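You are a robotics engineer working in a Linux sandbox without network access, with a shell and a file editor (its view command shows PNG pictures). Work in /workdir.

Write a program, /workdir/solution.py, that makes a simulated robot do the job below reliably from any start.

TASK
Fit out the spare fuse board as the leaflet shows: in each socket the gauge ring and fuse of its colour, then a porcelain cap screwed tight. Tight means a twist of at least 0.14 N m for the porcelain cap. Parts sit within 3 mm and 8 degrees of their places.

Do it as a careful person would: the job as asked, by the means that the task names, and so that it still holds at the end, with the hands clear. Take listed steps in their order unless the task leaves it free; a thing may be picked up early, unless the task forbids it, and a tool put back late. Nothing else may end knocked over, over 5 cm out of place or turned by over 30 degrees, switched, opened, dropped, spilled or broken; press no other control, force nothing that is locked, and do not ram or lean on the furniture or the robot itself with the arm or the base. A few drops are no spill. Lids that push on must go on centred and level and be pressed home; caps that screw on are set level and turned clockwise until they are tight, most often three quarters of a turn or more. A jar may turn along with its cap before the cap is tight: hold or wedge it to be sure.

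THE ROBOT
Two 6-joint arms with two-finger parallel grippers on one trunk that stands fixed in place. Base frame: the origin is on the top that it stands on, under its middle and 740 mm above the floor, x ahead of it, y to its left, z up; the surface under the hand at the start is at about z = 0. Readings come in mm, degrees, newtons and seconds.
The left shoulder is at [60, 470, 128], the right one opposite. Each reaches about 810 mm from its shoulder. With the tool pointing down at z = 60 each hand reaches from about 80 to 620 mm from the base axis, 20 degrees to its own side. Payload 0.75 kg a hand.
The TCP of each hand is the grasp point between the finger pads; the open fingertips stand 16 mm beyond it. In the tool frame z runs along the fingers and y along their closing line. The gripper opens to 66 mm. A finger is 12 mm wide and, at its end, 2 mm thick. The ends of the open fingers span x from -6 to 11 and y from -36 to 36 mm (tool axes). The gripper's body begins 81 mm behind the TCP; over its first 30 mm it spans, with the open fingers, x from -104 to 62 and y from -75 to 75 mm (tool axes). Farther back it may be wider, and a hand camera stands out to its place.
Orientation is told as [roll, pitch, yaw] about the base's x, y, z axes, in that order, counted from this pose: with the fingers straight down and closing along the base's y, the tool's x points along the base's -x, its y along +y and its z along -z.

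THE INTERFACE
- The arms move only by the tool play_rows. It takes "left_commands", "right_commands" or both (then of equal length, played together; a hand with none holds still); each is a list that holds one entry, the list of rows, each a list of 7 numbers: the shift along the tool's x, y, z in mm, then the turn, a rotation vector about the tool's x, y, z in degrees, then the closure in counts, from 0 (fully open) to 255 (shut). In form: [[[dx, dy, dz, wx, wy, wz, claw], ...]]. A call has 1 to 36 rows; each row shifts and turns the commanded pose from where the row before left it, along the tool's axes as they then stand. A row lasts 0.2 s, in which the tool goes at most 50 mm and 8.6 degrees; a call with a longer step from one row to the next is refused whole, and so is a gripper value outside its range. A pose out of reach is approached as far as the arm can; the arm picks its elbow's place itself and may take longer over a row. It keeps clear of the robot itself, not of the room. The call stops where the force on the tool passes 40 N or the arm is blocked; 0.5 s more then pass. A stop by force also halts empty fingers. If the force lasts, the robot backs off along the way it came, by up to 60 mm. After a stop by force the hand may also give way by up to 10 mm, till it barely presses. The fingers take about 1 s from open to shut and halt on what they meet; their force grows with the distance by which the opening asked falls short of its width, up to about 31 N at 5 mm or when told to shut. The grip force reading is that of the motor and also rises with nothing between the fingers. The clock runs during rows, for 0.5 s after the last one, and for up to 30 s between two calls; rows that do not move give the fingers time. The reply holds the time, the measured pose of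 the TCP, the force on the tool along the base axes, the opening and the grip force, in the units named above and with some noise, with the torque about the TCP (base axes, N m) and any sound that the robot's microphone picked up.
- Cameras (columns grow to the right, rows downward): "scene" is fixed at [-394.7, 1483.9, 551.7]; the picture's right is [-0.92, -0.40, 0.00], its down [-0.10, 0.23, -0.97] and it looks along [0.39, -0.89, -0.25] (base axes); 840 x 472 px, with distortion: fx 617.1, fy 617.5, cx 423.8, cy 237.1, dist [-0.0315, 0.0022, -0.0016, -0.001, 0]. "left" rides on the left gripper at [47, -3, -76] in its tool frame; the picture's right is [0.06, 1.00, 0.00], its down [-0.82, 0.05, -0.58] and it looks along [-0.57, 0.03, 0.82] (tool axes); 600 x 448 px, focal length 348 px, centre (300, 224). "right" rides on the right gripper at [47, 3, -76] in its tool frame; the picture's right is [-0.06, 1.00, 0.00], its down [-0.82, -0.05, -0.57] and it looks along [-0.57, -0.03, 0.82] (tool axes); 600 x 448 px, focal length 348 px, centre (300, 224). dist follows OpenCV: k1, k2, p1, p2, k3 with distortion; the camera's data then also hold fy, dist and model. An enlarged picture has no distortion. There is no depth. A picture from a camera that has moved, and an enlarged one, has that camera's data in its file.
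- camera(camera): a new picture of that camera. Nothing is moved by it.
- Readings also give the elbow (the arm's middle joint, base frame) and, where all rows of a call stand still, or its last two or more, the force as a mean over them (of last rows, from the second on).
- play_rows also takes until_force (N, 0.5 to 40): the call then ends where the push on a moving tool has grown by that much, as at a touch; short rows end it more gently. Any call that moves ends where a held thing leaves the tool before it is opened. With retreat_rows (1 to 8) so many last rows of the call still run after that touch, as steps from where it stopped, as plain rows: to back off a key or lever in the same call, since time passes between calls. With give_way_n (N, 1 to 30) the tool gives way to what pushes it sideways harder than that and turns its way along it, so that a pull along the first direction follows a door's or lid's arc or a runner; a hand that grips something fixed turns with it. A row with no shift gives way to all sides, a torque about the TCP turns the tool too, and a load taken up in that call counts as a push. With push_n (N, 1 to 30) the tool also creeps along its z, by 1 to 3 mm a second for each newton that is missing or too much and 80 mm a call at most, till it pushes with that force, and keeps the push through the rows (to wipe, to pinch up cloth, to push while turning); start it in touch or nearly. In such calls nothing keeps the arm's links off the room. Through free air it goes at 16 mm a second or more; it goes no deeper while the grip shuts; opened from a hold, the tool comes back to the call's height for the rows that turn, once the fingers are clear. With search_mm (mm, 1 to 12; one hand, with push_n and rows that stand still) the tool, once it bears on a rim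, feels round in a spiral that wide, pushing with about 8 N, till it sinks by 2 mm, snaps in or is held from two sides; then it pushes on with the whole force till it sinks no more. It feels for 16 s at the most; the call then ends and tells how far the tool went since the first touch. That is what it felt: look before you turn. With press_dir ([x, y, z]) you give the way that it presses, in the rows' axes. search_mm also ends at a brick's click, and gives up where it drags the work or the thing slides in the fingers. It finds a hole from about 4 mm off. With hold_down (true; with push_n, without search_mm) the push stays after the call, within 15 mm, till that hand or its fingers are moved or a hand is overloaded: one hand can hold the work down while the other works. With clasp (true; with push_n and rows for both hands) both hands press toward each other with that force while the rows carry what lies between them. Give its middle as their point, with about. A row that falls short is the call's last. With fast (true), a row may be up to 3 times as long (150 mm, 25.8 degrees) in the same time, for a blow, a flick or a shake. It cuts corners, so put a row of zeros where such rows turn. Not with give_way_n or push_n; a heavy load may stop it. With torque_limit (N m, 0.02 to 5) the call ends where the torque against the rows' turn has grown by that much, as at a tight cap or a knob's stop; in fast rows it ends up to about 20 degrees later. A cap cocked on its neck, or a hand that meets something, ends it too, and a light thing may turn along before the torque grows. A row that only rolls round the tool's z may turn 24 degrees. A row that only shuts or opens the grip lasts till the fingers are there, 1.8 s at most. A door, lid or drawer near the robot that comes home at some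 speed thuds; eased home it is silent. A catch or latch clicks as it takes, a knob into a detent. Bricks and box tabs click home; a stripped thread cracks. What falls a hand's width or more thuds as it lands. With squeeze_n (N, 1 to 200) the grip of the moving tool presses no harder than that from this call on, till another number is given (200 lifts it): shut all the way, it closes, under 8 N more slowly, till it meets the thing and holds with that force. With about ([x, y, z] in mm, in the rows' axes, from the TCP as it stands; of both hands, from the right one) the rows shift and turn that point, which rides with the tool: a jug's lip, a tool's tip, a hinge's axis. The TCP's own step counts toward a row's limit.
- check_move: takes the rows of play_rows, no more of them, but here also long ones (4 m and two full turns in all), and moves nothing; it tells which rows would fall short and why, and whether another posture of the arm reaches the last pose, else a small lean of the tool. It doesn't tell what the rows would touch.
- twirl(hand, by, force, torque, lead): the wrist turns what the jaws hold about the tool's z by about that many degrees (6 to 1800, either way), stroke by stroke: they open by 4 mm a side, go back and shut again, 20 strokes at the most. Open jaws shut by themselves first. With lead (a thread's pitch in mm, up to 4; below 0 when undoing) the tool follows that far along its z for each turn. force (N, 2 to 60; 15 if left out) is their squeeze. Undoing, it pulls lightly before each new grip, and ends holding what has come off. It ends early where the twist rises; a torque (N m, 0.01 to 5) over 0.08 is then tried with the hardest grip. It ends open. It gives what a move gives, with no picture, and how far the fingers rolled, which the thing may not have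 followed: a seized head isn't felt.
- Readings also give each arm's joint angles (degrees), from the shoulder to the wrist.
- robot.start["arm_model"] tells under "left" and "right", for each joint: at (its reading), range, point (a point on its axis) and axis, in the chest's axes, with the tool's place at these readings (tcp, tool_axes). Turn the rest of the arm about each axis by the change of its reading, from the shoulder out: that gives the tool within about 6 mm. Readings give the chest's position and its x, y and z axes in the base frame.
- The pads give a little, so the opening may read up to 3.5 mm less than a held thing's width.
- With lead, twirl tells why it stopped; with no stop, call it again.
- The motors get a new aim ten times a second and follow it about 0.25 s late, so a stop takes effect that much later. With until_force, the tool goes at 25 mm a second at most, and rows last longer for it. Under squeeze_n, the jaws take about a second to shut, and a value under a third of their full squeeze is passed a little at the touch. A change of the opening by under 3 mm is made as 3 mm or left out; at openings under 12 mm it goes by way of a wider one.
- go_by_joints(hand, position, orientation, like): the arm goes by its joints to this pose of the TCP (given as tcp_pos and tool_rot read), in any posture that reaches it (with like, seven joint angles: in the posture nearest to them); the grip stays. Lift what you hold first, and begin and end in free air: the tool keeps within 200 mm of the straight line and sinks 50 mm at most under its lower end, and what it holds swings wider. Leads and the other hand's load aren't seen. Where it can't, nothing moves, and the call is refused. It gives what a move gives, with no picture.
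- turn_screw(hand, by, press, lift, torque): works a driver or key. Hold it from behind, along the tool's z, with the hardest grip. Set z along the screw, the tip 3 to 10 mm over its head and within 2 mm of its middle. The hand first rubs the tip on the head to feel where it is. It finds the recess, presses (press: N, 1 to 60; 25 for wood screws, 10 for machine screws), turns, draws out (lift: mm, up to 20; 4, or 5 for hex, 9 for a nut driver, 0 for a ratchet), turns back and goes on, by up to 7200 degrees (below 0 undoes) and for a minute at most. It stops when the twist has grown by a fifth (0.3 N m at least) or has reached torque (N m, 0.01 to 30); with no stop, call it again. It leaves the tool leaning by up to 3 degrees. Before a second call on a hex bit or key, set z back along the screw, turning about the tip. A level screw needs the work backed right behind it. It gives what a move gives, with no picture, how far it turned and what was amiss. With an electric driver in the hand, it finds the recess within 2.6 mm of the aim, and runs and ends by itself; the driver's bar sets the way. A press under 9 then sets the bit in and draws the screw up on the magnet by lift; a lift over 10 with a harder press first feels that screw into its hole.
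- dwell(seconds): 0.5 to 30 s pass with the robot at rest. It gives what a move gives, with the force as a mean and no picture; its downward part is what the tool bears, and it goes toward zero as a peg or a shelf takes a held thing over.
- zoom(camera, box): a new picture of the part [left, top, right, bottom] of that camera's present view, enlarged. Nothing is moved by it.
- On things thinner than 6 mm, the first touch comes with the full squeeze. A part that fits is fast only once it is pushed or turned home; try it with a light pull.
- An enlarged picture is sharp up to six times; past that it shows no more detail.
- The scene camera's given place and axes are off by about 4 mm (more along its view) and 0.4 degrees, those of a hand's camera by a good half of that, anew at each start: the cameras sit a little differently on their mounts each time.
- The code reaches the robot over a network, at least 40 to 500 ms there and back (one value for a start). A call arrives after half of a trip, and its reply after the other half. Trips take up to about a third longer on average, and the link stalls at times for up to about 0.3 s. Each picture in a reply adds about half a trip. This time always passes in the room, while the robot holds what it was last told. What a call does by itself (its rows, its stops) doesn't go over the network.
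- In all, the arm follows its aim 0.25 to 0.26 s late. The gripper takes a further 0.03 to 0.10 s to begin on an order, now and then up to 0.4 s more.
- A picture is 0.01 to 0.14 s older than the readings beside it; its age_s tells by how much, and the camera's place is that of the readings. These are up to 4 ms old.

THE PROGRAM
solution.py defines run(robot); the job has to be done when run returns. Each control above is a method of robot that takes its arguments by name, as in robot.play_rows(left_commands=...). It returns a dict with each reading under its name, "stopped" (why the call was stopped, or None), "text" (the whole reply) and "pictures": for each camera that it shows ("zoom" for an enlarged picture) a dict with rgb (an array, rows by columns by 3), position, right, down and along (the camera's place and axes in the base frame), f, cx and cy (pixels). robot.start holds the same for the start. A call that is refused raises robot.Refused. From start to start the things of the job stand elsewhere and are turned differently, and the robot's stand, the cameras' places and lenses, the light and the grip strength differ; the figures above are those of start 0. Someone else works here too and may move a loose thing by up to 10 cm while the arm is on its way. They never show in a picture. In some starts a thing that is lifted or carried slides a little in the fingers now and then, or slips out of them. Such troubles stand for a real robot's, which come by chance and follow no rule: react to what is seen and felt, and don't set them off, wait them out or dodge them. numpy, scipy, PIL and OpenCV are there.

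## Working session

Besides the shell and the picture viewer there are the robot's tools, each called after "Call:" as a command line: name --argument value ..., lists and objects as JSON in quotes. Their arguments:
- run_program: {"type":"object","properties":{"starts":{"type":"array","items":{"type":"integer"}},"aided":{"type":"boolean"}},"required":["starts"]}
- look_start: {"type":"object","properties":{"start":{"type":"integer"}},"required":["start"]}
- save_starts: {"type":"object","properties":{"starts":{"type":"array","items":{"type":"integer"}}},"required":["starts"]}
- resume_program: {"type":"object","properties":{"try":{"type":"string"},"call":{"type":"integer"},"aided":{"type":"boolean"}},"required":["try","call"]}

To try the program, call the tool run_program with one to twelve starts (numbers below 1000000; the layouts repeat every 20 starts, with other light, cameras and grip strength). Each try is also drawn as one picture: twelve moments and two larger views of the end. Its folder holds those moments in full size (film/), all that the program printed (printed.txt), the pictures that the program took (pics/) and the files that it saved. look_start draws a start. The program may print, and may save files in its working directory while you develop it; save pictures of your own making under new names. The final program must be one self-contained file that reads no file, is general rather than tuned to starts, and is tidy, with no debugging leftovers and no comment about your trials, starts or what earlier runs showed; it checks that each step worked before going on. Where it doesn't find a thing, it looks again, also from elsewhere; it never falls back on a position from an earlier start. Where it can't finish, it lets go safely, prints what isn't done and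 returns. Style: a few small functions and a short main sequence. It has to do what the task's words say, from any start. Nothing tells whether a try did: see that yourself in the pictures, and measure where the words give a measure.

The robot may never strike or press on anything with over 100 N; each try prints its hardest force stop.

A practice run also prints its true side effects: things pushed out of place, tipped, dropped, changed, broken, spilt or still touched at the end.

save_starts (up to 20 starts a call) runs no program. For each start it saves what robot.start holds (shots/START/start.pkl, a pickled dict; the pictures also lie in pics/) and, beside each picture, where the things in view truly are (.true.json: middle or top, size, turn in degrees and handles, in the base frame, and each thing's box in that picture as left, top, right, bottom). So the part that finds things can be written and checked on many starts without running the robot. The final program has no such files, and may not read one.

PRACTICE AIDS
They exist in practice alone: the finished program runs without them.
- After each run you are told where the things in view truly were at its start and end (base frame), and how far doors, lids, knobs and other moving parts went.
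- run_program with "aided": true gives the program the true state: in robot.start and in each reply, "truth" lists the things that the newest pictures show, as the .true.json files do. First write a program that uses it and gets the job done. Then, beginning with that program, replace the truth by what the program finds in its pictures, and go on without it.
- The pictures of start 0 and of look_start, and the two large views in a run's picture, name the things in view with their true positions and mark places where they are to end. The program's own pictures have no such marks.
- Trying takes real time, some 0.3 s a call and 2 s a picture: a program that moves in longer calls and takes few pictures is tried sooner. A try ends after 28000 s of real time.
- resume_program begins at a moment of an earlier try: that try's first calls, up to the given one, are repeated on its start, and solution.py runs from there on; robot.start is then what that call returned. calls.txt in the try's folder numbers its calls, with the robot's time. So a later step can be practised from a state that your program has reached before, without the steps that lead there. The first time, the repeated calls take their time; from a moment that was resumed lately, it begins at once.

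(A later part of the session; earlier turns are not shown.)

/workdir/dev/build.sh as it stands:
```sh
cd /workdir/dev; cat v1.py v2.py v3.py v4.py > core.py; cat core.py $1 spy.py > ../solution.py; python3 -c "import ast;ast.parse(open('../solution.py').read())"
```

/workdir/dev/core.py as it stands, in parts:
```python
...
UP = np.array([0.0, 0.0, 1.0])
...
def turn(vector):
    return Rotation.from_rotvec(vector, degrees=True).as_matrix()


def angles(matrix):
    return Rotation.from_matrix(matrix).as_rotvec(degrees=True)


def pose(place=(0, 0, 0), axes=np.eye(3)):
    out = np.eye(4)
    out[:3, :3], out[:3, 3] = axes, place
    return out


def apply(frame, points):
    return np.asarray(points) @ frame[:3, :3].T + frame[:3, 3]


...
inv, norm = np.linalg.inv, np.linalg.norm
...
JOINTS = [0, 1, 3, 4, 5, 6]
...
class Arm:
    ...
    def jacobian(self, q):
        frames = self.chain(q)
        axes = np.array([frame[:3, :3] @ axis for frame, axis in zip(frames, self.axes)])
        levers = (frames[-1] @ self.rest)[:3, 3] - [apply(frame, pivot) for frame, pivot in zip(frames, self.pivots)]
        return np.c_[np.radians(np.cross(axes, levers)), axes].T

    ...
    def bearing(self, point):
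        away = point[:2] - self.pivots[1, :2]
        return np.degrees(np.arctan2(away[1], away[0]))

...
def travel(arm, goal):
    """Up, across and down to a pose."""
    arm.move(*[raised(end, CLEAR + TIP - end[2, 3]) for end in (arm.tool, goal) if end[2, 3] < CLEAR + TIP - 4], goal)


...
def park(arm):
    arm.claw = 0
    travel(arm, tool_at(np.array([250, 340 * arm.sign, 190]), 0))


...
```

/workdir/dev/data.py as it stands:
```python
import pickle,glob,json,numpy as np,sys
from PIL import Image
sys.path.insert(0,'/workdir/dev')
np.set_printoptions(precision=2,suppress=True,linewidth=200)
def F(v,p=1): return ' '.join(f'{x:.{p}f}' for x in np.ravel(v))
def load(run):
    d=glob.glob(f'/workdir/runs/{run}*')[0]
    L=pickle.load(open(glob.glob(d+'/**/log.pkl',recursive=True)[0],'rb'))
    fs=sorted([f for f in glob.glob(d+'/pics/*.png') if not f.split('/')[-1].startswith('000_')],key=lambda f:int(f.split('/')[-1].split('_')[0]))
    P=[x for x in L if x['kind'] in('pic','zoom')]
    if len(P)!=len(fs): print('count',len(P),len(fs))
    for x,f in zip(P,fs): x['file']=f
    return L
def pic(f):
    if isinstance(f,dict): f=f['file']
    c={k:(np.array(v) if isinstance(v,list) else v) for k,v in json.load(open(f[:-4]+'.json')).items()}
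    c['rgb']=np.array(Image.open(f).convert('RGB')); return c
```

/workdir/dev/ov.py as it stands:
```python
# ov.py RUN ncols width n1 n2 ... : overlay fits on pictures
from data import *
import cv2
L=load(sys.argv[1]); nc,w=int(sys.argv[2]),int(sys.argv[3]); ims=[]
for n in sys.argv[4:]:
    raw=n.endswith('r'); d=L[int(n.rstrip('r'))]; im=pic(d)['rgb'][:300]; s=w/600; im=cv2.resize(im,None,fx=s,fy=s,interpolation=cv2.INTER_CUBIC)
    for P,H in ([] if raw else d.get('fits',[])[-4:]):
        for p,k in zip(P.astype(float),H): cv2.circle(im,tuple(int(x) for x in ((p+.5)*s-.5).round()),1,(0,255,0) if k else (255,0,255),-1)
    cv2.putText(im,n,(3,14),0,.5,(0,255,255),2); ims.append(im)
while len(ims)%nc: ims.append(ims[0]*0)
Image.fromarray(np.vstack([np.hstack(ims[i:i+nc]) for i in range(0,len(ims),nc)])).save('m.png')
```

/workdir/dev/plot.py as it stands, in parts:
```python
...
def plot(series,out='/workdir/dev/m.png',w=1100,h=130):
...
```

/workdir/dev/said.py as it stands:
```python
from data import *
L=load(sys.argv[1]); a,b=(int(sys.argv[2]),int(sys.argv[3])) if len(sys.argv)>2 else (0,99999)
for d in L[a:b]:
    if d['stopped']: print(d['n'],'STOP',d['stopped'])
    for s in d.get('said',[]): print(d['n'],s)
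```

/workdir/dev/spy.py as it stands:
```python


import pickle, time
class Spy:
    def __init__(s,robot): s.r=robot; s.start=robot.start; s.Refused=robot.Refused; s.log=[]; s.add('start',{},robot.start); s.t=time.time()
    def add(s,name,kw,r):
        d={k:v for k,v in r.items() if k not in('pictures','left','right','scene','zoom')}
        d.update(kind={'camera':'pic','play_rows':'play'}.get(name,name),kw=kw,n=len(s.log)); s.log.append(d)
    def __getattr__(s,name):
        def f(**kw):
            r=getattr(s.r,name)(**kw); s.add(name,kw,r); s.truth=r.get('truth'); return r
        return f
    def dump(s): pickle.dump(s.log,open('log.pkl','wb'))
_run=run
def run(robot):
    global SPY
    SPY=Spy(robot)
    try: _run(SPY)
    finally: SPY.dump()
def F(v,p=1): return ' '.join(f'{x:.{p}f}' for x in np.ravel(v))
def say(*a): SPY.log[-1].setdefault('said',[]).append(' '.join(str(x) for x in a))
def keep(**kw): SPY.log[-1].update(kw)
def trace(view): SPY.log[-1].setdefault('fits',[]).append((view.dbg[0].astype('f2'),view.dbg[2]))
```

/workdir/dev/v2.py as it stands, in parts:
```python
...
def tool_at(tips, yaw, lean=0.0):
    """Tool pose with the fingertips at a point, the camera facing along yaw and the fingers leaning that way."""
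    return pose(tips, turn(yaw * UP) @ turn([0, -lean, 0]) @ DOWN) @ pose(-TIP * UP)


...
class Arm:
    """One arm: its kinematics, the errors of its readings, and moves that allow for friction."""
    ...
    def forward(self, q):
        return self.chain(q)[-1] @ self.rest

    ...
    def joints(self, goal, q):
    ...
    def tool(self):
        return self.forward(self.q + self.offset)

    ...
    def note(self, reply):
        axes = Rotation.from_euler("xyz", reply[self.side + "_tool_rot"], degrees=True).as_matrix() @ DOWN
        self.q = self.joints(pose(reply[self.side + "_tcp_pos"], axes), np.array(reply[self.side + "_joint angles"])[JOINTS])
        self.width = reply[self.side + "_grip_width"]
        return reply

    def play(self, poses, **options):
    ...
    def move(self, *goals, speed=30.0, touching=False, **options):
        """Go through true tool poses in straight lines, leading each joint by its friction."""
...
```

```bash
cd /workdir/dev; python3 said.py 008 | cut -c1-260 | grep -v False
```

```text
3 board 1.45 238 0.88
3 cal -0.00 0.47 -0.14 3.51 -1.25 -0.23 397.40 69.11 2.59 | -0.0 -0.0 0.0 -0.3 -0.1 -0.0
5 moving 1.2
6 board 1.59 381 0.83
6 cal -0.00 0.15 0.27 3.53 -1.45 -0.25 396.96 69.48 2.65 | -0.1 -0.7 0.9 0.0 -0.2 -0.2 0.1 0.7 -0.8 -0.7 0.2 0.2
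8 moving 0.7
9 board 1.24 291 0.92
9 cal -0.00 0.08 0.25 3.64 -1.28 0.13 396.12 68.82 2.30 | 0.4 -1.0 1.4 -0.1 0.2 -0.2 0.3 0.7 -0.2 -0.6 0.6 0.1 -0.7 0.2 -0.7 -0.7 -1.3 0.0
11 moving 0.9
12 board 1.56 356 0.80
12 cal -0.00 0.47 -0.36 3.61 -1.03 0.47 397.04 68.74 1.91 | 1.3 -0.5 1.1 -0.3 0.2 0.1 0.3 1.1 -0.7 -0.7 0.7 0.2 -0.6 0.9 -0.6 -0.5 -1.4 0.0 -0.9 -1.7 1.0 -0.9 1.5 -0.4
15 board 1.90 330 0.93
15 cal 0.00 0.64 -0.09 -1.72 -1.29 0.03 413.17 66.30 3.71 | 0.0 -0.0 0.1 0.0 0.2 0.0
17 board 1.58 266 0.88
17 cal 0.00 0.59 -0.03 -1.91 -1.33 -0.68 414.32 66.15 3.04 | -0.4 -0.1 0.4 0.1 -0.3 -0.1 0.4 0.1 -0.3 -0.1 0.3 0.1
19 board 0.85 286 0.92
19 cal -0.00 0.45 0.15 -1.88 -1.16 -1.69 411.62 66.55 1.99 | 0.4 -0.5 0.4 0.4 0.2 0.0 0.7 0.0 -0.5 0.4 0.8 0.2 -1.3 0.5 0.4 0.0 -0.3 -0.2
21 board 0.86 386 0.81
21 cal 0.00 0.43 0.16 -1.84 -1.14 -1.98 411.07 66.64 1.73 | 0.5 -1.0 0.5 0.3 0.3 -0.1 0.7 -0.4 -0.4 0.3 0.9 0.1 -1.3 -0.1 0.3 0.3 -0.2 -0.3 -0.1 1.9 0.1 0.1 0.5 0.2
22 ===== grey ring 2 0 22
24 sighted grey ring(323 362) red ring(357 428) green ring(290 302) blue ring(288 422) yellow ring(359 298) grey fuse(445 364) grey fuse(443 452) grey fuse(445 321) red fuse(446 276) yellow fuse(444 409)
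26 measure grey ring 323.5 361.8 4.9 102 0.94 True
28 measure grey ring 323.9 361.8 3.9 101 0.93 True
32 gripped 24.2 0.3 0.5 23.1
35 held 24.2 78 0.93 d 0.6 0.1 1.1 r -0.1 -0.0 -0.0
35 aim 198 0.82 d 1.6 -1.9 -1.6 r 0.1 0.3 0.0
39 held 24.2 75 0.89 d -0.0 -0.0 0.0 r 0.0 0.1 0.0
39 aim 171 0.85 d -0.1 0.2 -0.1 r 0.1 0.3 0.0
51 mouth 0.6 -0.3 -0.8
52 lower 0.2 -0.3 0.8
55 ===== red ring 1 0 35
57 measure red ring 358.4 427.1 4.2 101 0.93 True
60 measure red ring 358.4 427.0 3.6 103 0.94 True
62 gripped 23.9 0.8 0.3 23.9
65 held 23.9 74 0.87 d -0.1 0.1 1.0 r -0.1 0.0 -0.0
65 aim 177 0.89 d 0.4 0.9 0.4 r 0.1 0.3 0.0
69 held 23.9 73 0.86 d -0.0 -0.0 0.0 r -0.1 0.1 -0.0
69 aim 166 0.88 d -0.0 -0.0 -0.1 r 0.1 0.3 -0.0
75 mouth 0.1 -0.3 1.3
76 lower -0.5 -0.3 -1.6
79 ===== green ring 0 0 51
81 measure green ring 289.1 301.4 4.7 102 0.94 True
83 measure green ring 289.1 301.4 4.4 101 0.93 True
90 gripped 23.9 -1.0 0.3 22.6
93 held 23.9 83 0.98 d 0.5 0.0 -0.4 r -0.0 -0.3 -0.0
93 aim 127 0.91 d 0.5 1.0 0.1 r 0.0 0.3 -0.0
95 held 23.9 81 0.95 d 0.0 -0.0 -0.0 r -0.0 0.0 0.0
95 aim 115 0.91 d 0.0 -0.3 -0.0 r 0.0 0.3 -0.0
103 mouth -0.4 0.7 -0.4
104 lower 0.7 -0.5 3.6
105 lower 0.3 -0.7 -1.9
108 ===== blue ring 3 9 9
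110 measure blue ring 288.2 421.4 4.6 99 0.89 True
114 sighted yellow ring(359 298) grey fuse(445 364) grey fuse(443 452) grey fuse(445 321) red fuse(446 276) yellow fuse(444 409) blue ring(288 422) yellow ring(359 299) grey fuse(445 365) grey fuse(445 321) red fuse(446 276) yellow fuse(444 409)
116 measure blue ring 288.2 421.3 4.7 100 0.90 True
120 sighted yellow ring(359 298) grey fuse(445 364) grey fuse(443 452) grey fuse(445 321) red fuse(446 276) yellow fuse(444 409) yellow ring(359 299) grey fuse(445 365) grey fuse(445 321) red fuse(446 276) yellow fuse(444 409) yellow ring(359 298) grey fuse(44
122 sighted yellow ring(359 298) grey fuse(445 364) grey fuse(443 452) grey fuse(445 321) red fuse(446 276) yellow fuse(444 409) yellow ring(359 299) grey fuse(445 365) grey fuse(445 321) red fuse(446 276) yellow fuse(444 409) yellow ring(359 298) grey fuse(44
124 sighted yellow ring(359 298) grey fuse(445 364) grey fuse(443 452) grey fuse(445 321) red fuse(446 276) yellow fuse(444 409) yellow ring(359 299) grey fuse(445 365) grey fuse(445 321) red fuse(446 276) yellow fuse(444 409) yellow ring(359 298) grey fuse(44
126 sighted yellow ring(359 298) grey fuse(445 364) grey fuse(443 452) grey fuse(445 321) red fuse(446 276) yellow fuse(444 409) yellow ring(359 299) grey fuse(445 365) grey fuse(445 321) red fuse(446 276) yellow fuse(444 409) yellow ring(359 298) grey fuse(44
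128 sighted yellow ring(359 298) grey fuse(445 364) grey fuse(443 452) grey fuse(445 321) red fuse(446 276) yellow fuse(444 409) yellow ring(359 299) grey fuse(445 365) grey fuse(445 321) red fuse(446 276) yellow fuse(444 409) yellow ring(359 298) grey fuse(44
130 sighted yellow ring(359 298) grey fuse(445 364) grey fuse(443 452) grey fuse(445 321) red fuse(446 276) yellow fuse(444 409) yellow ring(359 299) grey fuse(445 365) grey fuse(445 321) red fuse(446 276) yellow fuse(444 409) yellow ring(359 298) grey fuse(44
132 moving 0.7
133 sighted yellow ring(359 298) grey fuse(445 364) grey fuse(443 452) grey fuse(445 321) red fuse(446 276) yellow fuse(444 409) yellow ring(359 299) grey fuse(445 365) grey fuse(445 321) red fuse(446 276) yellow fuse(444 409) yellow ring(359 298) grey fuse(44
135 sighted yellow ring(359 298) grey fuse(445 364) grey fuse(443 452) grey fuse(445 321) red fuse(446 276) yellow fuse(444 409) yellow ring(359 299) grey fuse(445 365) grey fuse(445 321) red fuse(446 276) yellow fuse(444 409) yellow ring(359 298) grey fuse(44
137 measure blue ring 288.0 421.4 4.5 102 0.92 True
142 moving 0.8
143 sighted yellow ring(359 298) grey fuse(445 364) grey fuse(443 452) grey fuse(445 321) red fuse(446 276) yellow fuse(444 409) yellow ring(359 299) grey fuse(445 365) grey fuse(445 321) red fuse(446 276) yellow fuse(444 409) yellow ring(359 298) grey fuse(44
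145 sighted yellow ring(359 298) grey fuse(445 364) grey fuse(443 452) grey fuse(445 321) red fuse(446 276) yellow fuse(444 409) yellow ring(359 299) grey fuse(445 365) grey fuse(445 321) red fuse(446 276) yellow fuse(444 409) yellow ring(359 298) grey fuse(44
145 MISHAP the blue ring is not in sight
145 ===== yellow ring 4 22 0
147 measure yellow ring 359.1 297.0 4.8 105 0.95 True
150 measure yellow ring 359.2 297.1 3.9 104 0.95 True
153 gripped 24.2 -0.1 -0.4 22.6
156 held 24.2 81 0.95 d -0.0 0.0 -0.7 r -0.0 -0.7 0.0
163 down 3 -0.8 0.0 6.1
168 moving 1.3
169 measure yellow ring 261.0 4.3 -0.9 93 0.85 True
171 moving 0.9
172 measure yellow ring 261.1 4.4 -1.8 102 0.93 True
174 gripped 23.7 -0.3 -0.3 23.7
177 held 23.7 80 0.94 d 0.0 0.1 0.2 r -0.1 -0.0 0.0
177 aim 107 0.80 d 2.8 -0.2 -1.3 r -0.0 0.2 0.1
181 held 23.7 78 0.92 d -0.0 0.0 -0.0 r 0.0 0.1 0.0
181 aim 102 0.78 d 0.3 -0.2 0.1 r -0.1 0.2 0.1
187 mouth -0.8 0.2 -1.6
188 lower -0.2 0.7 1.6
191 moving 0.8
192 ===== grey fuse 2 0 22
195 measure grey fuse 422.7 378.2 5.3 14 0.20 True
197 measure grey fuse 442.7 450.8 6.5 96 0.90 True
199 measure grey fuse 443.0 451.1 6.3 97 0.87 True
202 gripped 20.0 -0.2 0.2 43.4
205 held 20.0 74 0.82 d -0.5 0.0 -0.3 r -0.1 0.4 -0.0
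205 aim 241 0.83 d -0.7 -1.6 -0.1 r 0.1 0.3 0.0
211 held 20.0 74 0.80 d -0.1 -0.0 -0.3 r -0.2 0.3 0.0
211 aim 232 0.83 d -0.2 -0.3 -0.0 r 0.1 0.3 0.0
220 mouth -1.0 -0.3 0.4
221 lower 0.8 0.1 -0.4
224 ===== red fuse 1 0 35
226 measure red fuse 444.2 275.1 7.2 92 0.88 True
228 measure red fuse 444.1 275.4 6.9 103 0.93 True
230 gripped 20.0 -0.4 -0.0 44.1
233 held 20.0 73 0.80 d 0.1 -0.1 -0.0 r -0.2 0.6 -0.0
233 aim 217 0.83 d 0.5 1.0 0.3 r 0.1 0.2 0.0
240 held 20.0 73 0.80 d -0.0 -0.1 0.1 r -0.1 -0.0 0.0
240 aim 202 0.81 d -0.0 -0.0 0.1 r 0.1 0.3 0.0
248 mouth 0.2 -0.1 -0.2
249 lower -0.2 0.2 -1.0
252 ===== green fuse 0 0 51
254 measure green fuse 443.0 363.2 7.5 92 0.86 True
256 measure green fuse 443.1 363.1 6.8 99 0.89 True
259 gripped 20.0 -0.4 0.4 43.3
262 held 20.0 71 0.78 d -0.2 -0.1 -1.0 r 0.1 0.5 -0.0
262 aim 146 0.82 d 0.3 1.0 0.2 r 0.0 0.3 -0.0
264 held 20.0 73 0.80 d 0.0 0.0 -0.1 r 0.0 0.0 -0.0
264 aim 129 0.81 d -0.1 -0.0 -0.4 r 0.0 0.4 0.0
271 mouth 1.0 -0.8 1.5
272 lower 4.2 -0.9 12.1
273 lower 4.8 -1.5 12.2
277 ===== blue fuse 3 9 9
279 measure blue fuse 443.1 318.9 7.3 98 0.87 True
281 measure blue fuse 426.2 319.0 5.6 36 0.33 True
281 measure blue fuse 434.1 316.7 6.2 32 0.28 True
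283 sighted grey fuse(445 321) yellow fuse(444 409) grey fuse(445 321) yellow fuse(444 409) grey fuse(445 320) yellow fuse(444 407) yellow fuse(444 407) yellow fuse(444 409)
285 sighted grey fuse(445 321) yellow fuse(444 409) grey fuse(445 321) yellow fuse(444 409) grey fuse(445 320) yellow fuse(444 407) yellow fuse(444 407) yellow fuse(444 409)
287 sighted grey fuse(445 321) yellow fuse(444 409) grey fuse(445 321) yellow fuse(444 409) grey fuse(445 320) yellow fuse(444 407) yellow fuse(444 407) yellow fuse(444 409) blue fuse(444 319) yellow fuse(442 407)
289 measure blue fuse 443.4 319.2 7.7 105 0.92 True
291 measure blue fuse 426.5 319.1 5.0 29 0.27 True
293 sighted grey fuse(445 321) yellow fuse(444 409) grey fuse(445 321) yellow fuse(444 409) grey fuse(445 320) yellow fuse(444 407) yellow fuse(444 407) yellow fuse(444 409) yellow fuse(442 407)
295 sighted grey fuse(445 321) yellow fuse(444 409) grey fuse(445 321) yellow fuse(444 409) grey fuse(445 320) yellow fuse(444 407) yellow fuse(444 407) yellow fuse(444 409) yellow fuse(442 407)
297 sighted grey fuse(445 321) yellow fuse(444 409) grey fuse(445 321) yellow fuse(444 409) grey fuse(445 320) yellow fuse(444 407) yellow fuse(444 407) yellow fuse(444 409) yellow fuse(442 407)
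299 sighted grey fuse(445 321) yellow fuse(444 409) grey fuse(445 321) yellow fuse(444 409) grey fuse(445 320) yellow fuse(444 407) yellow fuse(444 407) yellow fuse(444 409) yellow fuse(442 407) blue fuse(443 319)
301 measure blue fuse 443.2 319.1 7.1 100 0.87 True
303 measure blue fuse 425.4 318.9 7.5 33 0.30 True
303 measure blue fuse 434.0 316.5 6.4 31 0.27 True
305 sighted grey fuse(445 321) yellow fuse(444 409) grey fuse(445 321) yellow fuse(444 409) grey fuse(445 320) yellow fuse(444 407) yellow fuse(444 407) yellow fuse(444 409) yellow fuse(442 407)
307 sighted grey fuse(445 321) yellow fuse(444 409) grey fuse(445 321) yellow fuse(444 409) grey fuse(445 320) yellow fuse(444 407) yellow fuse(444 407) yellow fuse(444 409) yellow fuse(442 407)
309 sighted grey fuse(445 321) yellow fuse(444 409) grey fuse(445 321) yellow fuse(444 409) grey fuse(445 320) yellow fuse(444 407) yellow fuse(444 407) yellow fuse(444 409) yellow fuse(442 407)
311 sighted grey fuse(445 321) yellow fuse(444 409) grey fuse(445 321) yellow fuse(444 409) grey fuse(445 320) yellow fuse(444 407) yellow fuse(444 407) yellow fuse(444 409) yellow fuse(442 407) blue fuse(446 319)
313 measure blue fuse 443.2 319.0 7.6 103 0.91 True
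316 measure blue fuse 425.5 319.8 7.1 32 0.29 True
316 measure blue fuse 433.9 316.7 6.5 29 0.25 True
316 MISHAP the blue fuse is not in sight
316 ===== yellow fuse 4 22 0
318 measure yellow fuse 441.7 406.8 8.2 103 0.88 True
323 sighted grey fuse(445 321) grey fuse(445 321) grey fuse(445 320) yellow fuse(444 408)
325 measure yellow fuse 424.4 409.3 4.7 20 0.40 True
327 sighted grey fuse(445 321) grey fuse(445 321) grey fuse(445 320)
329 sighted grey fuse(445 321) grey fuse(445 321) grey fuse(445 320) yellow fuse(443 407)
331 measure yellow fuse 441.9 407.0 7.9 100 0.89 True
333 measure yellow fuse 441.9 407.1 7.4 116 0.94 True
338 gripped 19.8 9.9 -0.4 42.0
341 held 19.8 96 0.97 d 0.2 -0.1 -0.8 r -0.3 -0.1 0.0
341 aim 60 0.83 d -2.5 -3.4 -0.5 r 0.2 0.3 0.0
348 held 19.8 80 0.81 d 0.0 -0.0 -0.2 r -0.0 0.2 0.0
348 aim 58 0.83 d -0.0 -0.1 -0.2 r 0.2 0.2 -0.0
360 mouth -0.0 0.0 1.4
361 lower 0.7 -0.1 -0.5
```

```bash
cd /workdir/dev; cat > tr.py <<'E'
# tr.py RUN a b : per call motion
from data import *
L=load(sys.argv[1])
for d in L[int(sys.argv[2]):int(sys.argv[3])]:
    if d['kind'] in('pic','zoom'): print(d['n'],d['kind'],*d.get('said',[])[:1]); continue
    s=d['kw'].get('hand') or ('left' if 'left_commands' in d['kw'] else 'right'); r=np.array(d['kw'].get(s+'_commands',[[[0]*7]])[0])
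    print(d['n'],d['kind'],s[0],len(r),'cmd',F(r[:,:6].sum(0)),'| at',F(d[s+'_tcp_pos']),'|',F(d[s+'_tool_rot']),'| f',F(d[s+'_ft_force'],0),'tz',d[s+'_torque'][2],'w',d[s+'_grip_width'],d['stopped'] or '')
E
python3 tr.py 008 108 114; python3 tr.py 008 262 277; python3 tr.py 008 39 54;  python3 ov.py 008 3 600 24 112 281 264 276 54
```

```text
108 pic ===== blue ring 3 9 9
109 play l 23 cmd 141.4 232.4 1.3 -0.2 -8.1 12.1 | at 282.6 417.3 79.1 | -2.3 -8.8 -9.3 | f -0 -1 5 tz -0.06 w 65.8 
110 pic measure blue ring 288.2 421.4 4.6 99 0.89 True
111 play l 6 cmd 4.9 1.0 32.9 -0.5 0.3 -0.7 | at 282.5 417.0 47.6 | -2.0 -8.5 -8.4 | f 0 1 6 tz 0.05 w 40.8 
112 pic measure blue ring 288.1 421.4 4.3 101 0.91 False
113 play l 14 cmd 20.3 -89.9 -182.8 -1.5 9.4 -10.7 | at 233.6 338.4 226.7 | -0.7 1.5 1.9 | f -3 4 -4 tz -0.01 w 40.8 
262 pic held 20.0 71 0.78 d -0.2 -0.1 -1.0 r 0.1 0.5 -0.0
263 play l 2 cmd -2.6 3.0 4.9 -0.1 -0.4 -0.2 | at 403.4 188.0 107.9 | -1.0 1.3 2.9 | f 0 -1 5 tz 0.01 w 20.0 
264 pic held 20.0 73 0.80 d 0.0 0.0 -0.1 r 0.0 0.0 -0.0
265 play l 3 cmd 1.3 -1.8 -10.9 0.9 -1.2 0.4 | at 403.0 188.2 107.0 | -0.5 0.9 2.7 | f 10 -8 -0 tz 0.01 w 20.0 
266 play l 5 cmd -0.5 1.2 26.1 -0.6 1.4 0.1 | at 403.2 186.2 92.2 | -1.0 1.0 2.6 | f 0 -1 4 tz 0.01 w 20.0 
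267 play l 2 cmd 1.1 2.0 -0.1 -0.3 0.4 -0.1 | at 403.2 187.9 91.1 | -0.8 1.3 2.6 | f 0 -1 2 tz 0.02 w 20.0 
268 play l 3 cmd 0.8 -2.0 -12.2 1.0 -1.2 0.2 | at 401.2 189.4 91.2 | -0.4 1.8 2.5 | f 8 -5 -3 tz 0.0 w 20.0 
269 play l 2 cmd -2.3 -2.1 -0.8 0.6 -0.7 -0.1 | at 402.4 187.7 92.1 | -0.9 1.4 2.4 | f 6 -5 -3 tz 0.0 w 20.0 
270 play l 2 cmd -0.9 0.5 -0.2 -0.1 -0.3 -0.5 | at 404.0 187.2 92.8 | -1.1 0.7 2.9 | f 11 -7 -2 tz -0.03 w 20.0 
271 play l 3 cmd -0.7 0.7 8.8 -0.8 1.4 -0.1 | at 404.0 186.9 93.8 | -1.0 1.0 3.3 | f -8 7 -2 tz 0.02 w 20.0 
272 play l 10 cmd 1.3 2.1 21.5 -0.2 0.2 0.7 | at 407.3 186.8 88.3 | -2.1 -0.2 2.5 | f 2 0 22 tz 0.01 w 20.0 
273 play l 13 cmd -0.0 0.0 1.0 0.0 0.0 -0.0 | at 407.9 186.2 88.4 | -2.2 -0.2 2.4 | f -2 1 20 tz -0.06 w 20.0 
274 play l 13 cmd -0.0 0.0 1.0 0.0 0.0 -0.0 | at 408.8 185.7 88.2 | -2.4 -0.3 2.5 | f 3 -2 22 tz -0.03 w 20.0 
275 play l 2 cmd 0.0 0.0 0.0 0.0 0.0 -0.0 | at 404.4 188.9 73.0 | -1.2 1.2 2.6 | f 1 -1 4 tz 0.0 w 34.8 
276 play l 8 cmd -1.8 -1.4 -45.6 1.5 -1.2 0.4 | at 404.4 190.1 104.5 | -1.0 1.5 2.3 | f 2 -1 -6 tz 0.01 w 34.8 
39 pic held 24.2 75 0.89 d -0.0 -0.0 0.0 r 0.0 0.1 0.0
40 play l 2 cmd 0.6 1.5 -0.4 -0.5 0.1 0.2 | at 405.0 64.5 86.7 | -0.5 1.9 2.0 | f 3 -2 -4 tz 0.0 w 24.2 
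41 play l 2 cmd -2.6 -4.1 -3.5 1.0 -0.7 0.0 | at 406.8 62.1 89.4 | -1.1 1.4 2.0 | f 11 -10 -2 tz 0.0 w 24.2 
42 play l 4 cmd 3.6 5.0 21.1 -2.4 2.0 -0.1 | at 404.4 64.5 84.3 | -0.2 2.2 2.0 | f -8 9 -1 tz 0.0 w 24.2 
43 play l 4 cmd -3.2 -5.1 -21.7 2.6 -2.0 0.1 | at 406.2 61.8 86.7 | -0.9 1.7 2.0 | f 5 -6 -4 tz -0.03 w 24.2 
44 play l 2 cmd 1.9 2.8 2.8 -0.5 0.4 -0.0 | at 405.7 62.4 88.6 | -1.0 1.6 2.0 | f 4 -5 -3 tz -0.01 w 24.2 
45 play l 4 cmd -0.2 3.9 17.4 -1.8 1.5 -0.3 | at 405.3 63.5 87.7 | -0.8 1.9 2.1 | f 0 -0 2 tz 0.01 w 24.2 
46 play l 2 cmd 0.2 -2.5 6.4 0.3 -0.3 0.2 | at 405.4 62.5 80.8 | -0.6 1.9 2.0 | f 1 -1 3 tz 0.01 w 24.2 
47 play l 4 cmd -2.0 0.2 -16.8 1.5 -1.2 -0.2 | at 405.9 63.3 79.8 | -0.7 1.9 1.9 | f 12 -15 -2 tz 0.0 w 24.2 
48 play l 2 cmd 1.7 -1.4 -0.9 0.1 -0.1 0.1 | at 405.6 63.7 82.0 | -0.8 1.6 1.9 | f 14 -16 0 tz -0.01 w 24.2 
49 play l 3 cmd 0.4 -0.5 13.9 -1.1 1.3 -0.2 | at 404.2 62.5 81.6 | -0.9 1.9 1.9 | f -11 13 -2 tz -0.03 w 24.2 
50 play l 2 cmd -3.0 1.9 0.2 -0.2 -0.2 -0.3 | at 406.5 63.5 81.3 | -0.9 1.9 2.2 | f 0 -1 2 tz -0.03 w 24.2 
51 play l 2 cmd 2.1 -1.5 0.1 -0.1 -0.1 0.3 | at 406.2 62.7 80.4 | -0.8 1.5 2.1 | f 4 -4 3 tz -0.04 w 24.2 
52 play l 6 cmd -0.3 1.9 13.0 -0.0 0.5 -0.3 | at 405.9 62.6 73.0 | -0.7 1.7 2.2 | f 1 -1 4 tz -0.03 w 24.2 
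53 play l 2 cmd 0.0 0.0 0.0 -0.0 -0.0 0.0 | at 404.8 59.5 71.6 | -1.5 1.7 1.9 | f 6 -8 6 tz -0.03 w 38.5 Traceback (most recent call last):
  File "/workdir/dev/ov.py", line 6, in <module>
    raw=n.endswith('r'); d=L[int(n.rstrip('r'))]; im=pic(d)['rgb'][:300]; s=w/600; im=cv2.resize(im,None,fx=s,fy=s,interpolation=cv2.INTER_CUBIC)
                                                     ~~~^^^
  File "/workdir/dev/data.py", line 15, in pic
    if isinstance(f,dict): f=f['file']
                             ~^^^^^^^^
KeyError: 'file'
```

```bash
cd /workdir/dev; python3 ov.py 008 3 600 24 112 281 264 277 55 && echo ok
```

```text
ok
```

View /workdir/dev/m.png

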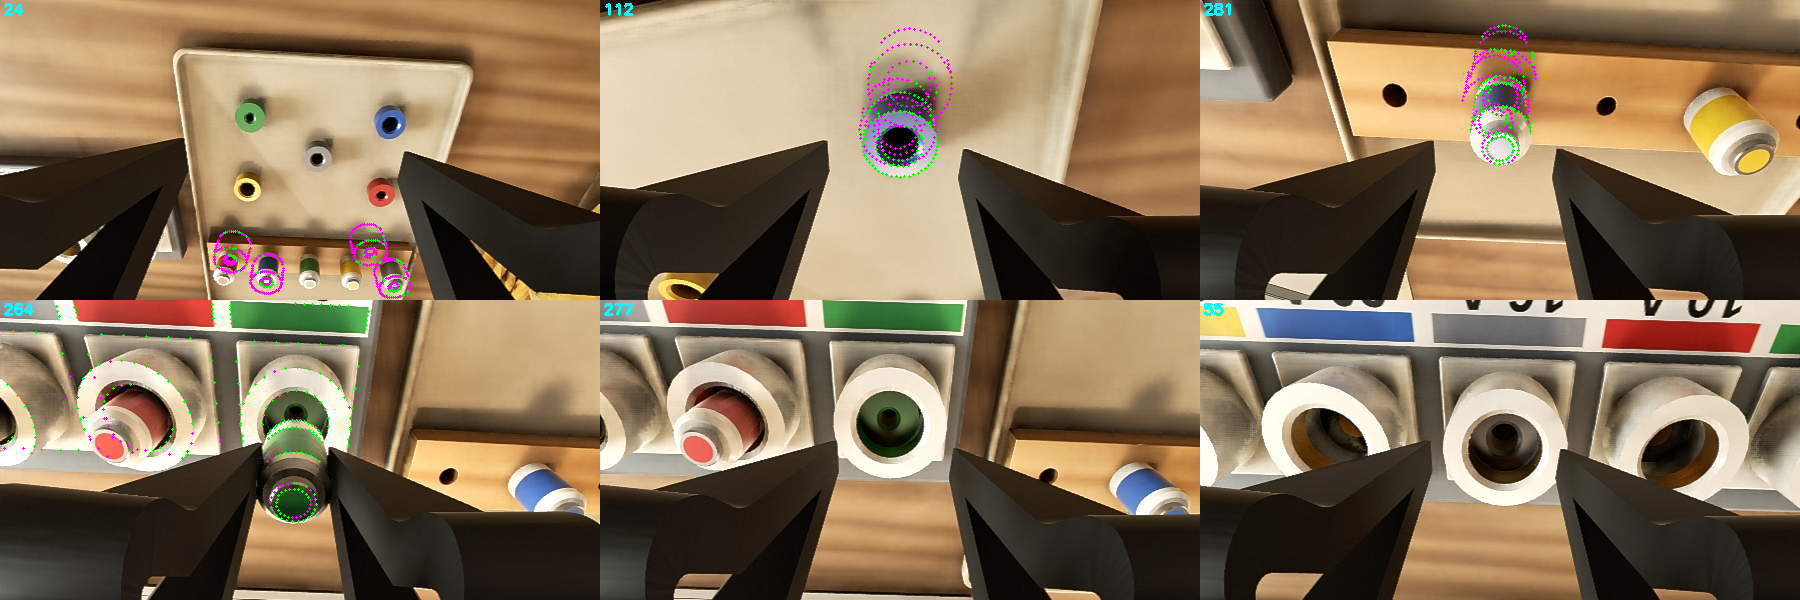

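```bash
cd /workdir/dev
cat t3.py plot.py; python3 -c "import matplotlib; print(matplotlib.__version__)"
```

```text
def run(robot):
    log('start',robot.start); rng=np.random.default_rng(0)
    try:
        L=Arm(robot,'left'); Rr=Arm(robot,'right'); K=Kin(robot.start,'left')
        Rr.go([300,-380,230],rpy([0,0,0]),'away')
        for base in ([400,30,110],[280,300,70]):
          L.go(base,rpy([0,0,0]),'go')
          r=np.hypot(base[0]-60,base[1]-470)
          bp=np.array([.15,.1,.6,.25,.35,.25]); bm=-np.array([.15,1.7*r/520,.2,.25,.35,.25])
          for mode in ('fast','slow','dither'):
            for k in range(14):
                g=np.array(base)+rng.normal(size=3)*[2,2,5]; qg=K.ik(g,rpy([0,0,0]),Q(L.q))
                for it in range(3):
                    q=K.ik(L.p,L.R,Q(L.q)); qc=K.ik(L.cp,L.cR,q); e=qg-q
                    eps=np.array([.02,.03,.06,.06,.06,.2])
                    c=qg+np.where(e>eps,bp,np.where(e<-eps,bm,np.clip(qc-qg,bm,bp)))
                    if mode=='fast': path=[c]
                    elif mode=='slow': path=[qc+(c-qc)*t for t in(.3,.6,.8,.93,1)]
                    else: path=[qg+(bp+bm)/2+(bp-bm)/2*a for a in(1.5,-1.4,1.3,-1.2,1.1,-1,.9,-.8,.6,-.4,0)]
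                    rows=[];p0,R0=L.cp,L.cR
                    for qq in path:
                        p,R=K.fk(qq); rows.append([*(R0.T@(p-p0)),*Rot.from_matrix(R0.T@R).as_rotvec(degrees=True),0]); p0,R0=p,R
                    L.play(rows,mode); LOG[-1].update(g=g,qg=qg,q0=q,it=it,base=base[0],qc=path[-1],qc0=qc,q1=K.ik(L.p,L.R,Q(L.q)))
    finally: dump()
import cv2,numpy as np
def plot(series,out='/workdir/dev/m.png',w=1100,h=130):
    ims=[]
    for name,ys in series:
        im=np.full((h,w,3),255,'u1'); lo=min(np.min(y) for y in ys); hi=max(np.max(y) for y in ys)+1e-6
        Y=lambda y:(h-5-(np.array(y)-lo)/(hi-lo)*(h-10))
        cv2.line(im,(0,int(Y(0))),(w,int(Y(0))),(200,200,200)); cv2.line(im,(0,0),(w,0),(0,0,0))
        for y,c in zip(ys,[(255,0,0),(0,0,255),(0,150,0),(0,0,0)]):
            cv2.polylines(im,[np.c_[np.linspace(5,w-5,len(y)),Y(y)].astype('i4')],False,c,1,cv2.LINE_AA)
        cv2.putText(im,f'{name} {lo:.2f}..{hi:.2f}',(5,14),0,.45,(0,0,0)); ims.append(im)
    cv2.imwrite(out,np.vstack(ims))Traceback (most recent call last):
  File "<string>", line 1, in <module>
    import matplotlib; print(matplotlib.__version__)
    ^^^^^^^^^^^^^^^^^
ModuleNotFoundError: No module named 'matplotlib'
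```

```bash
cd /workdir/dev; cat > t6.py <<'E'

def run(robot):
    L,R=Arm(robot,'left'),Arm(robot,'right'); park(R)
    travel(L,tool_at(np.array([400,60,95.]),0)); c0=L.joints(L.command,L.q)
    for j,(amp,n) in enumerate(((.6,8),(2.4,8),(1.2,8),(1.2,8),(1.2,8),(2,4))):
        tri=np.r_[0:n,n:-n:-1,-n:1]/n*amp
        if j==1: tri=np.r_[0:-2*n:-1,-2*n:1]/n*1.4
        for t in tri:
            c=c0.copy(); c[j]+=t; L.play([L.forward(c)]); keep(j=j,c=c,q=L.q)
    for k in range(6): L.note(robot.dwell(seconds=3)); keep(j=6,c=c,q=L.q)
E
sh build.sh t6.py
```

```text
(no output)
```

Call:
run_program --starts '[2]' --aided true

```text
start 2: the program ran to its end; ended at 174 s after 190 calls; force stops 0; side effects: none; picture: runs/009_start2/film.png
truly, at the start (base frame, mm): spare fuse board middle [392.0, 60.0, 27.0], turned -89.0 degrees; gauge ring middle [285.0, 298.0, 12.0], turned -90.0 degrees; fuse cartridge middle [440.0, 358.0, 32.0], turned -90.0 degrees; gauge ring middle [355.0, 423.0, 12.0], turned -90.0 degrees; fuse cartridge middle [440.0, 270.0, 32.0], turned -90.0 degrees; gauge ring middle [320.0, 358.0, 12.0], turned -90.0 degrees; fuse cartridge middle [440.0, 446.0, 32.0], turned -90.0 degrees; gauge ring middle [285.0, 418.0, 12.0], turned -90.0 degrees; fuse cartridge middle [440.0, 314.0, 32.0], turned -90.0 degrees; gauge ring middle [355.0, 293.0, 12.0], turned -90.0 degrees; fuse cartridge middle [440.0, 402.0, 32.0], turned -90.0 degrees; porcelain cap middle [277.0, -298.0, 24.0], turned 126.0 degrees; porcelain cap middle [180.0, -244.0, 19.0], turned -93.0 degrees; porcelain cap middle [360.0, -282.0, 24.0], turned -90.0 degrees; porcelain cap middle [425.0, -222.0, 24.0], turned -90.0 degrees; porcelain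 cap middle [425.0, -342.0, 24.0], turned -90.0 degrees
truly, at the end (base frame, mm): spare fuse board middle [392.0, 60.0, 27.0], turned -89.0 degrees; gauge ring middle [285.0, 298.0, 12.0], turned -90.0 degrees; fuse cartridge middle [440.0, 358.0, 32.0], turned -90.0 degrees; gauge ring middle [355.0, 423.0, 12.0], turned -90.0 degrees; fuse cartridge middle [440.0, 270.0, 32.0], turned -90.0 degrees; gauge ring middle [320.0, 358.0, 12.0], turned -90.0 degrees; fuse cartridge middle [440.0, 446.0, 32.0], turned -90.0 degrees; gauge ring middle [285.0, 418.0, 12.0], turned -90.0 degrees; fuse cartridge middle [440.0, 314.0, 32.0], turned -90.0 degrees; gauge ring middle [355.0, 293.0, 12.0], turned -90.0 degrees; fuse cartridge middle [440.0, 402.0, 32.0], turned -90.0 degrees; porcelain cap middle [277.0, -298.0, 24.0], turned 126.0 degrees; porcelain cap middle [180.0, -244.0, 19.0], turned -93.0 degrees; porcelain cap middle [360.0, -282.0, 24.0], turned -90.0 degrees; porcelain cap middle [425.0, -222.0, 24.0], turned -90.0 degrees; porcelain cap middle [425.0, -342.0, 24.0], turned -90.0 degrees
```

```bash
cd /workdir/dev; cat > a18.py <<'E'
from data import *
from plot import plot
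L=[d for d in load('009') if 'j' in d]; c=np.array([d['c'] for d in L]); q=np.array([d['q'] for d in L])
plot([(f'j{j}',[c[:,j]-c[0,j],q[:,j]-c[0,j]]) for j in range(6)],w=1400,h=170)
E
python3 a18.py && echo ok
```

```text
ok
```

View /workdir/dev/m.png

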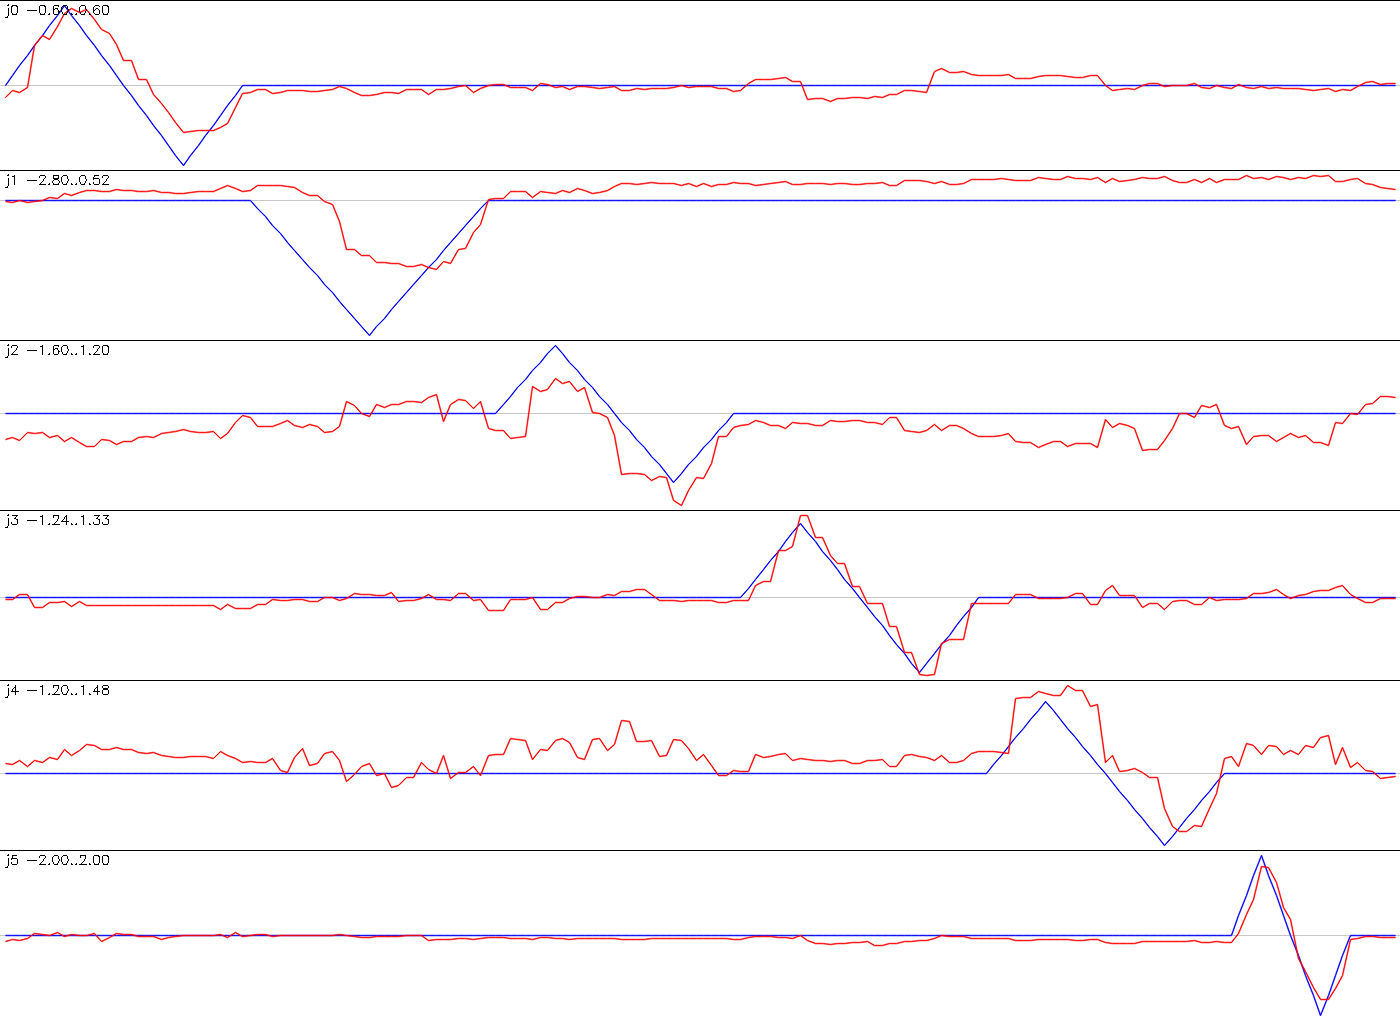

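```bash
cd /workdir/dev; cat > a18.py <<'E'
from data import *
from core import *
from plot import plot
import types
LL=load('009'); st=pickle.load(open('../shots/2/start.pkl','rb')); a=Arm(types.SimpleNamespace(start=st),'left')
L=[d for d in LL if 'j' in d]; c=np.array([d['c'] for d in L]); q=np.array([d['q'] for d in L])
Rz=turn(a.bearing(np.array([400,60.]))*UP)
C=np.array([a.forward(x)[:3,3] for x in c]); Q=np.array([d['left_tcp_pos'] for d in L]); Q=(Q-C[0])@Rz; C=(C-C[0])@Rz
J=np.array([d['left_joint angles'] for d in L])[:,JOINTS]
tau=np.array([np.degrees(a.jacobian(d['q'])[:3]).T@d['left_ft_force']/1000+a.jacobian(d['q'])[3:].T@d['left_torque'] for d in L])
plot([(n,[C[:,j],Q[:,j]]) for j,n in enumerate(('rad','tan'))]+[(f'jr{j}',[c[:,j]-c[0,j],J[:,j]-c[0,j]]) for j in (2,4)]+[(f'tau{j}',[tau[:,j]]) for j in range(5)],w=1400,h=120)
E
python3 a18.py && echo ok
```

```text
ok
```

View /workdir/dev/m.png

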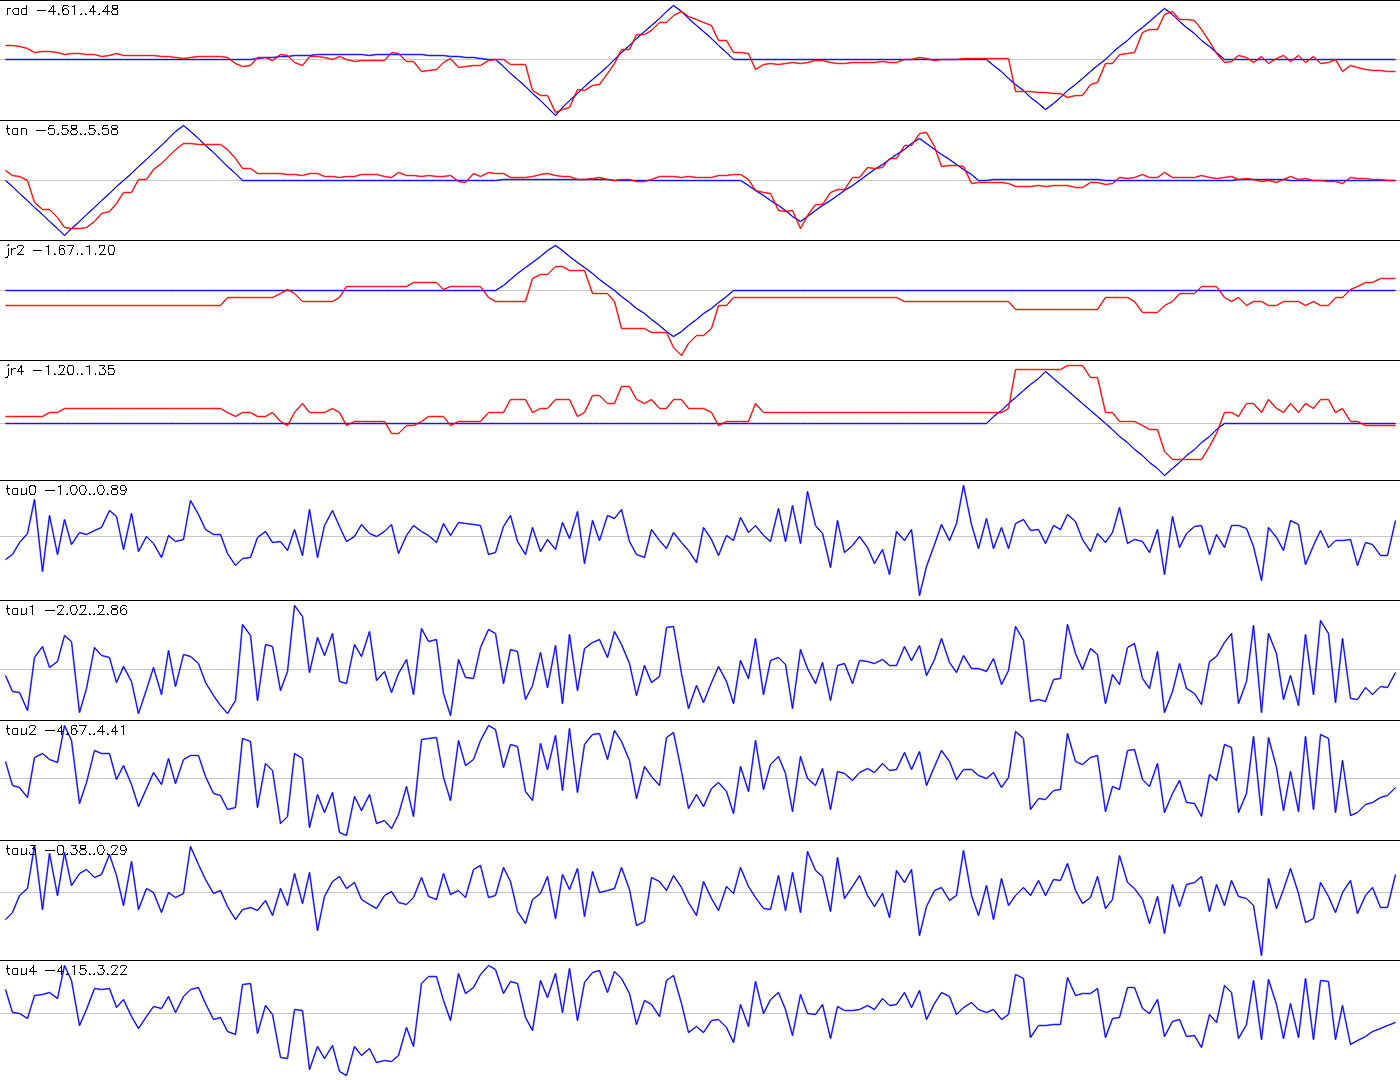

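```bash
cd /workdir/dev; cat > t7.py <<'E'

def run(robot):
    L,R=Arm(robot,'left'),Arm(robot,'right'); park(R); rng=np.random.default_rng(1)
    for base in ([380,10,95.],[370,170,95.]):
      base=np.array(base); yaw=L.bearing(base); Rz=turn(yaw*UP); travel(L,tool_at(base+30*UP,yaw,2))
      for k in range(10):
        for mode,(gain,wr,wt,rows) in enumerate(((.6,0,0,1),(.6,1,1,1),(.6,0,1,1),(.6,0,1,4),(.35,0,1,2))):
            top=base+rng.normal(size=3)*[5,5,0]
            L.move(tool_at(top+30*UP,yaw,2),tool_at(base+5*UP,yaw,2))
            goal=tool_at(base+rng.normal(size=3)*[1.5,1.5,0],yaw,2); E=[]
            for s in range(7):
                e=(goal[:3,3]-L.tool[:3,3])@Rz*[1,1,0]*(gain if s<6 else 0)
                w=apply(L.command,L.wrist); sw=turn(np.degrees(np.cross(-UP,Rz@(e*[wr,wt,0]))/200))
                end=pose(Rz@(e*[1-wr,1-wt,0])-3*UP)@pose(w-sw@w,sw)@L.command; c=L.command; d=inv(c)@end
                L.play([c@pose(d[:3,3]*t,turn(angles(d[:3,:3])*t)) for t in np.arange(1,rows+1)/rows]); E.append((L.tool[:3,3]-goal[:3,3])@Rz+[0,0,3*s-2])
            keep(E=np.array(E),mode=mode,base=base[1])
E
sh build.sh t7.py
```

```text
(no output)
```

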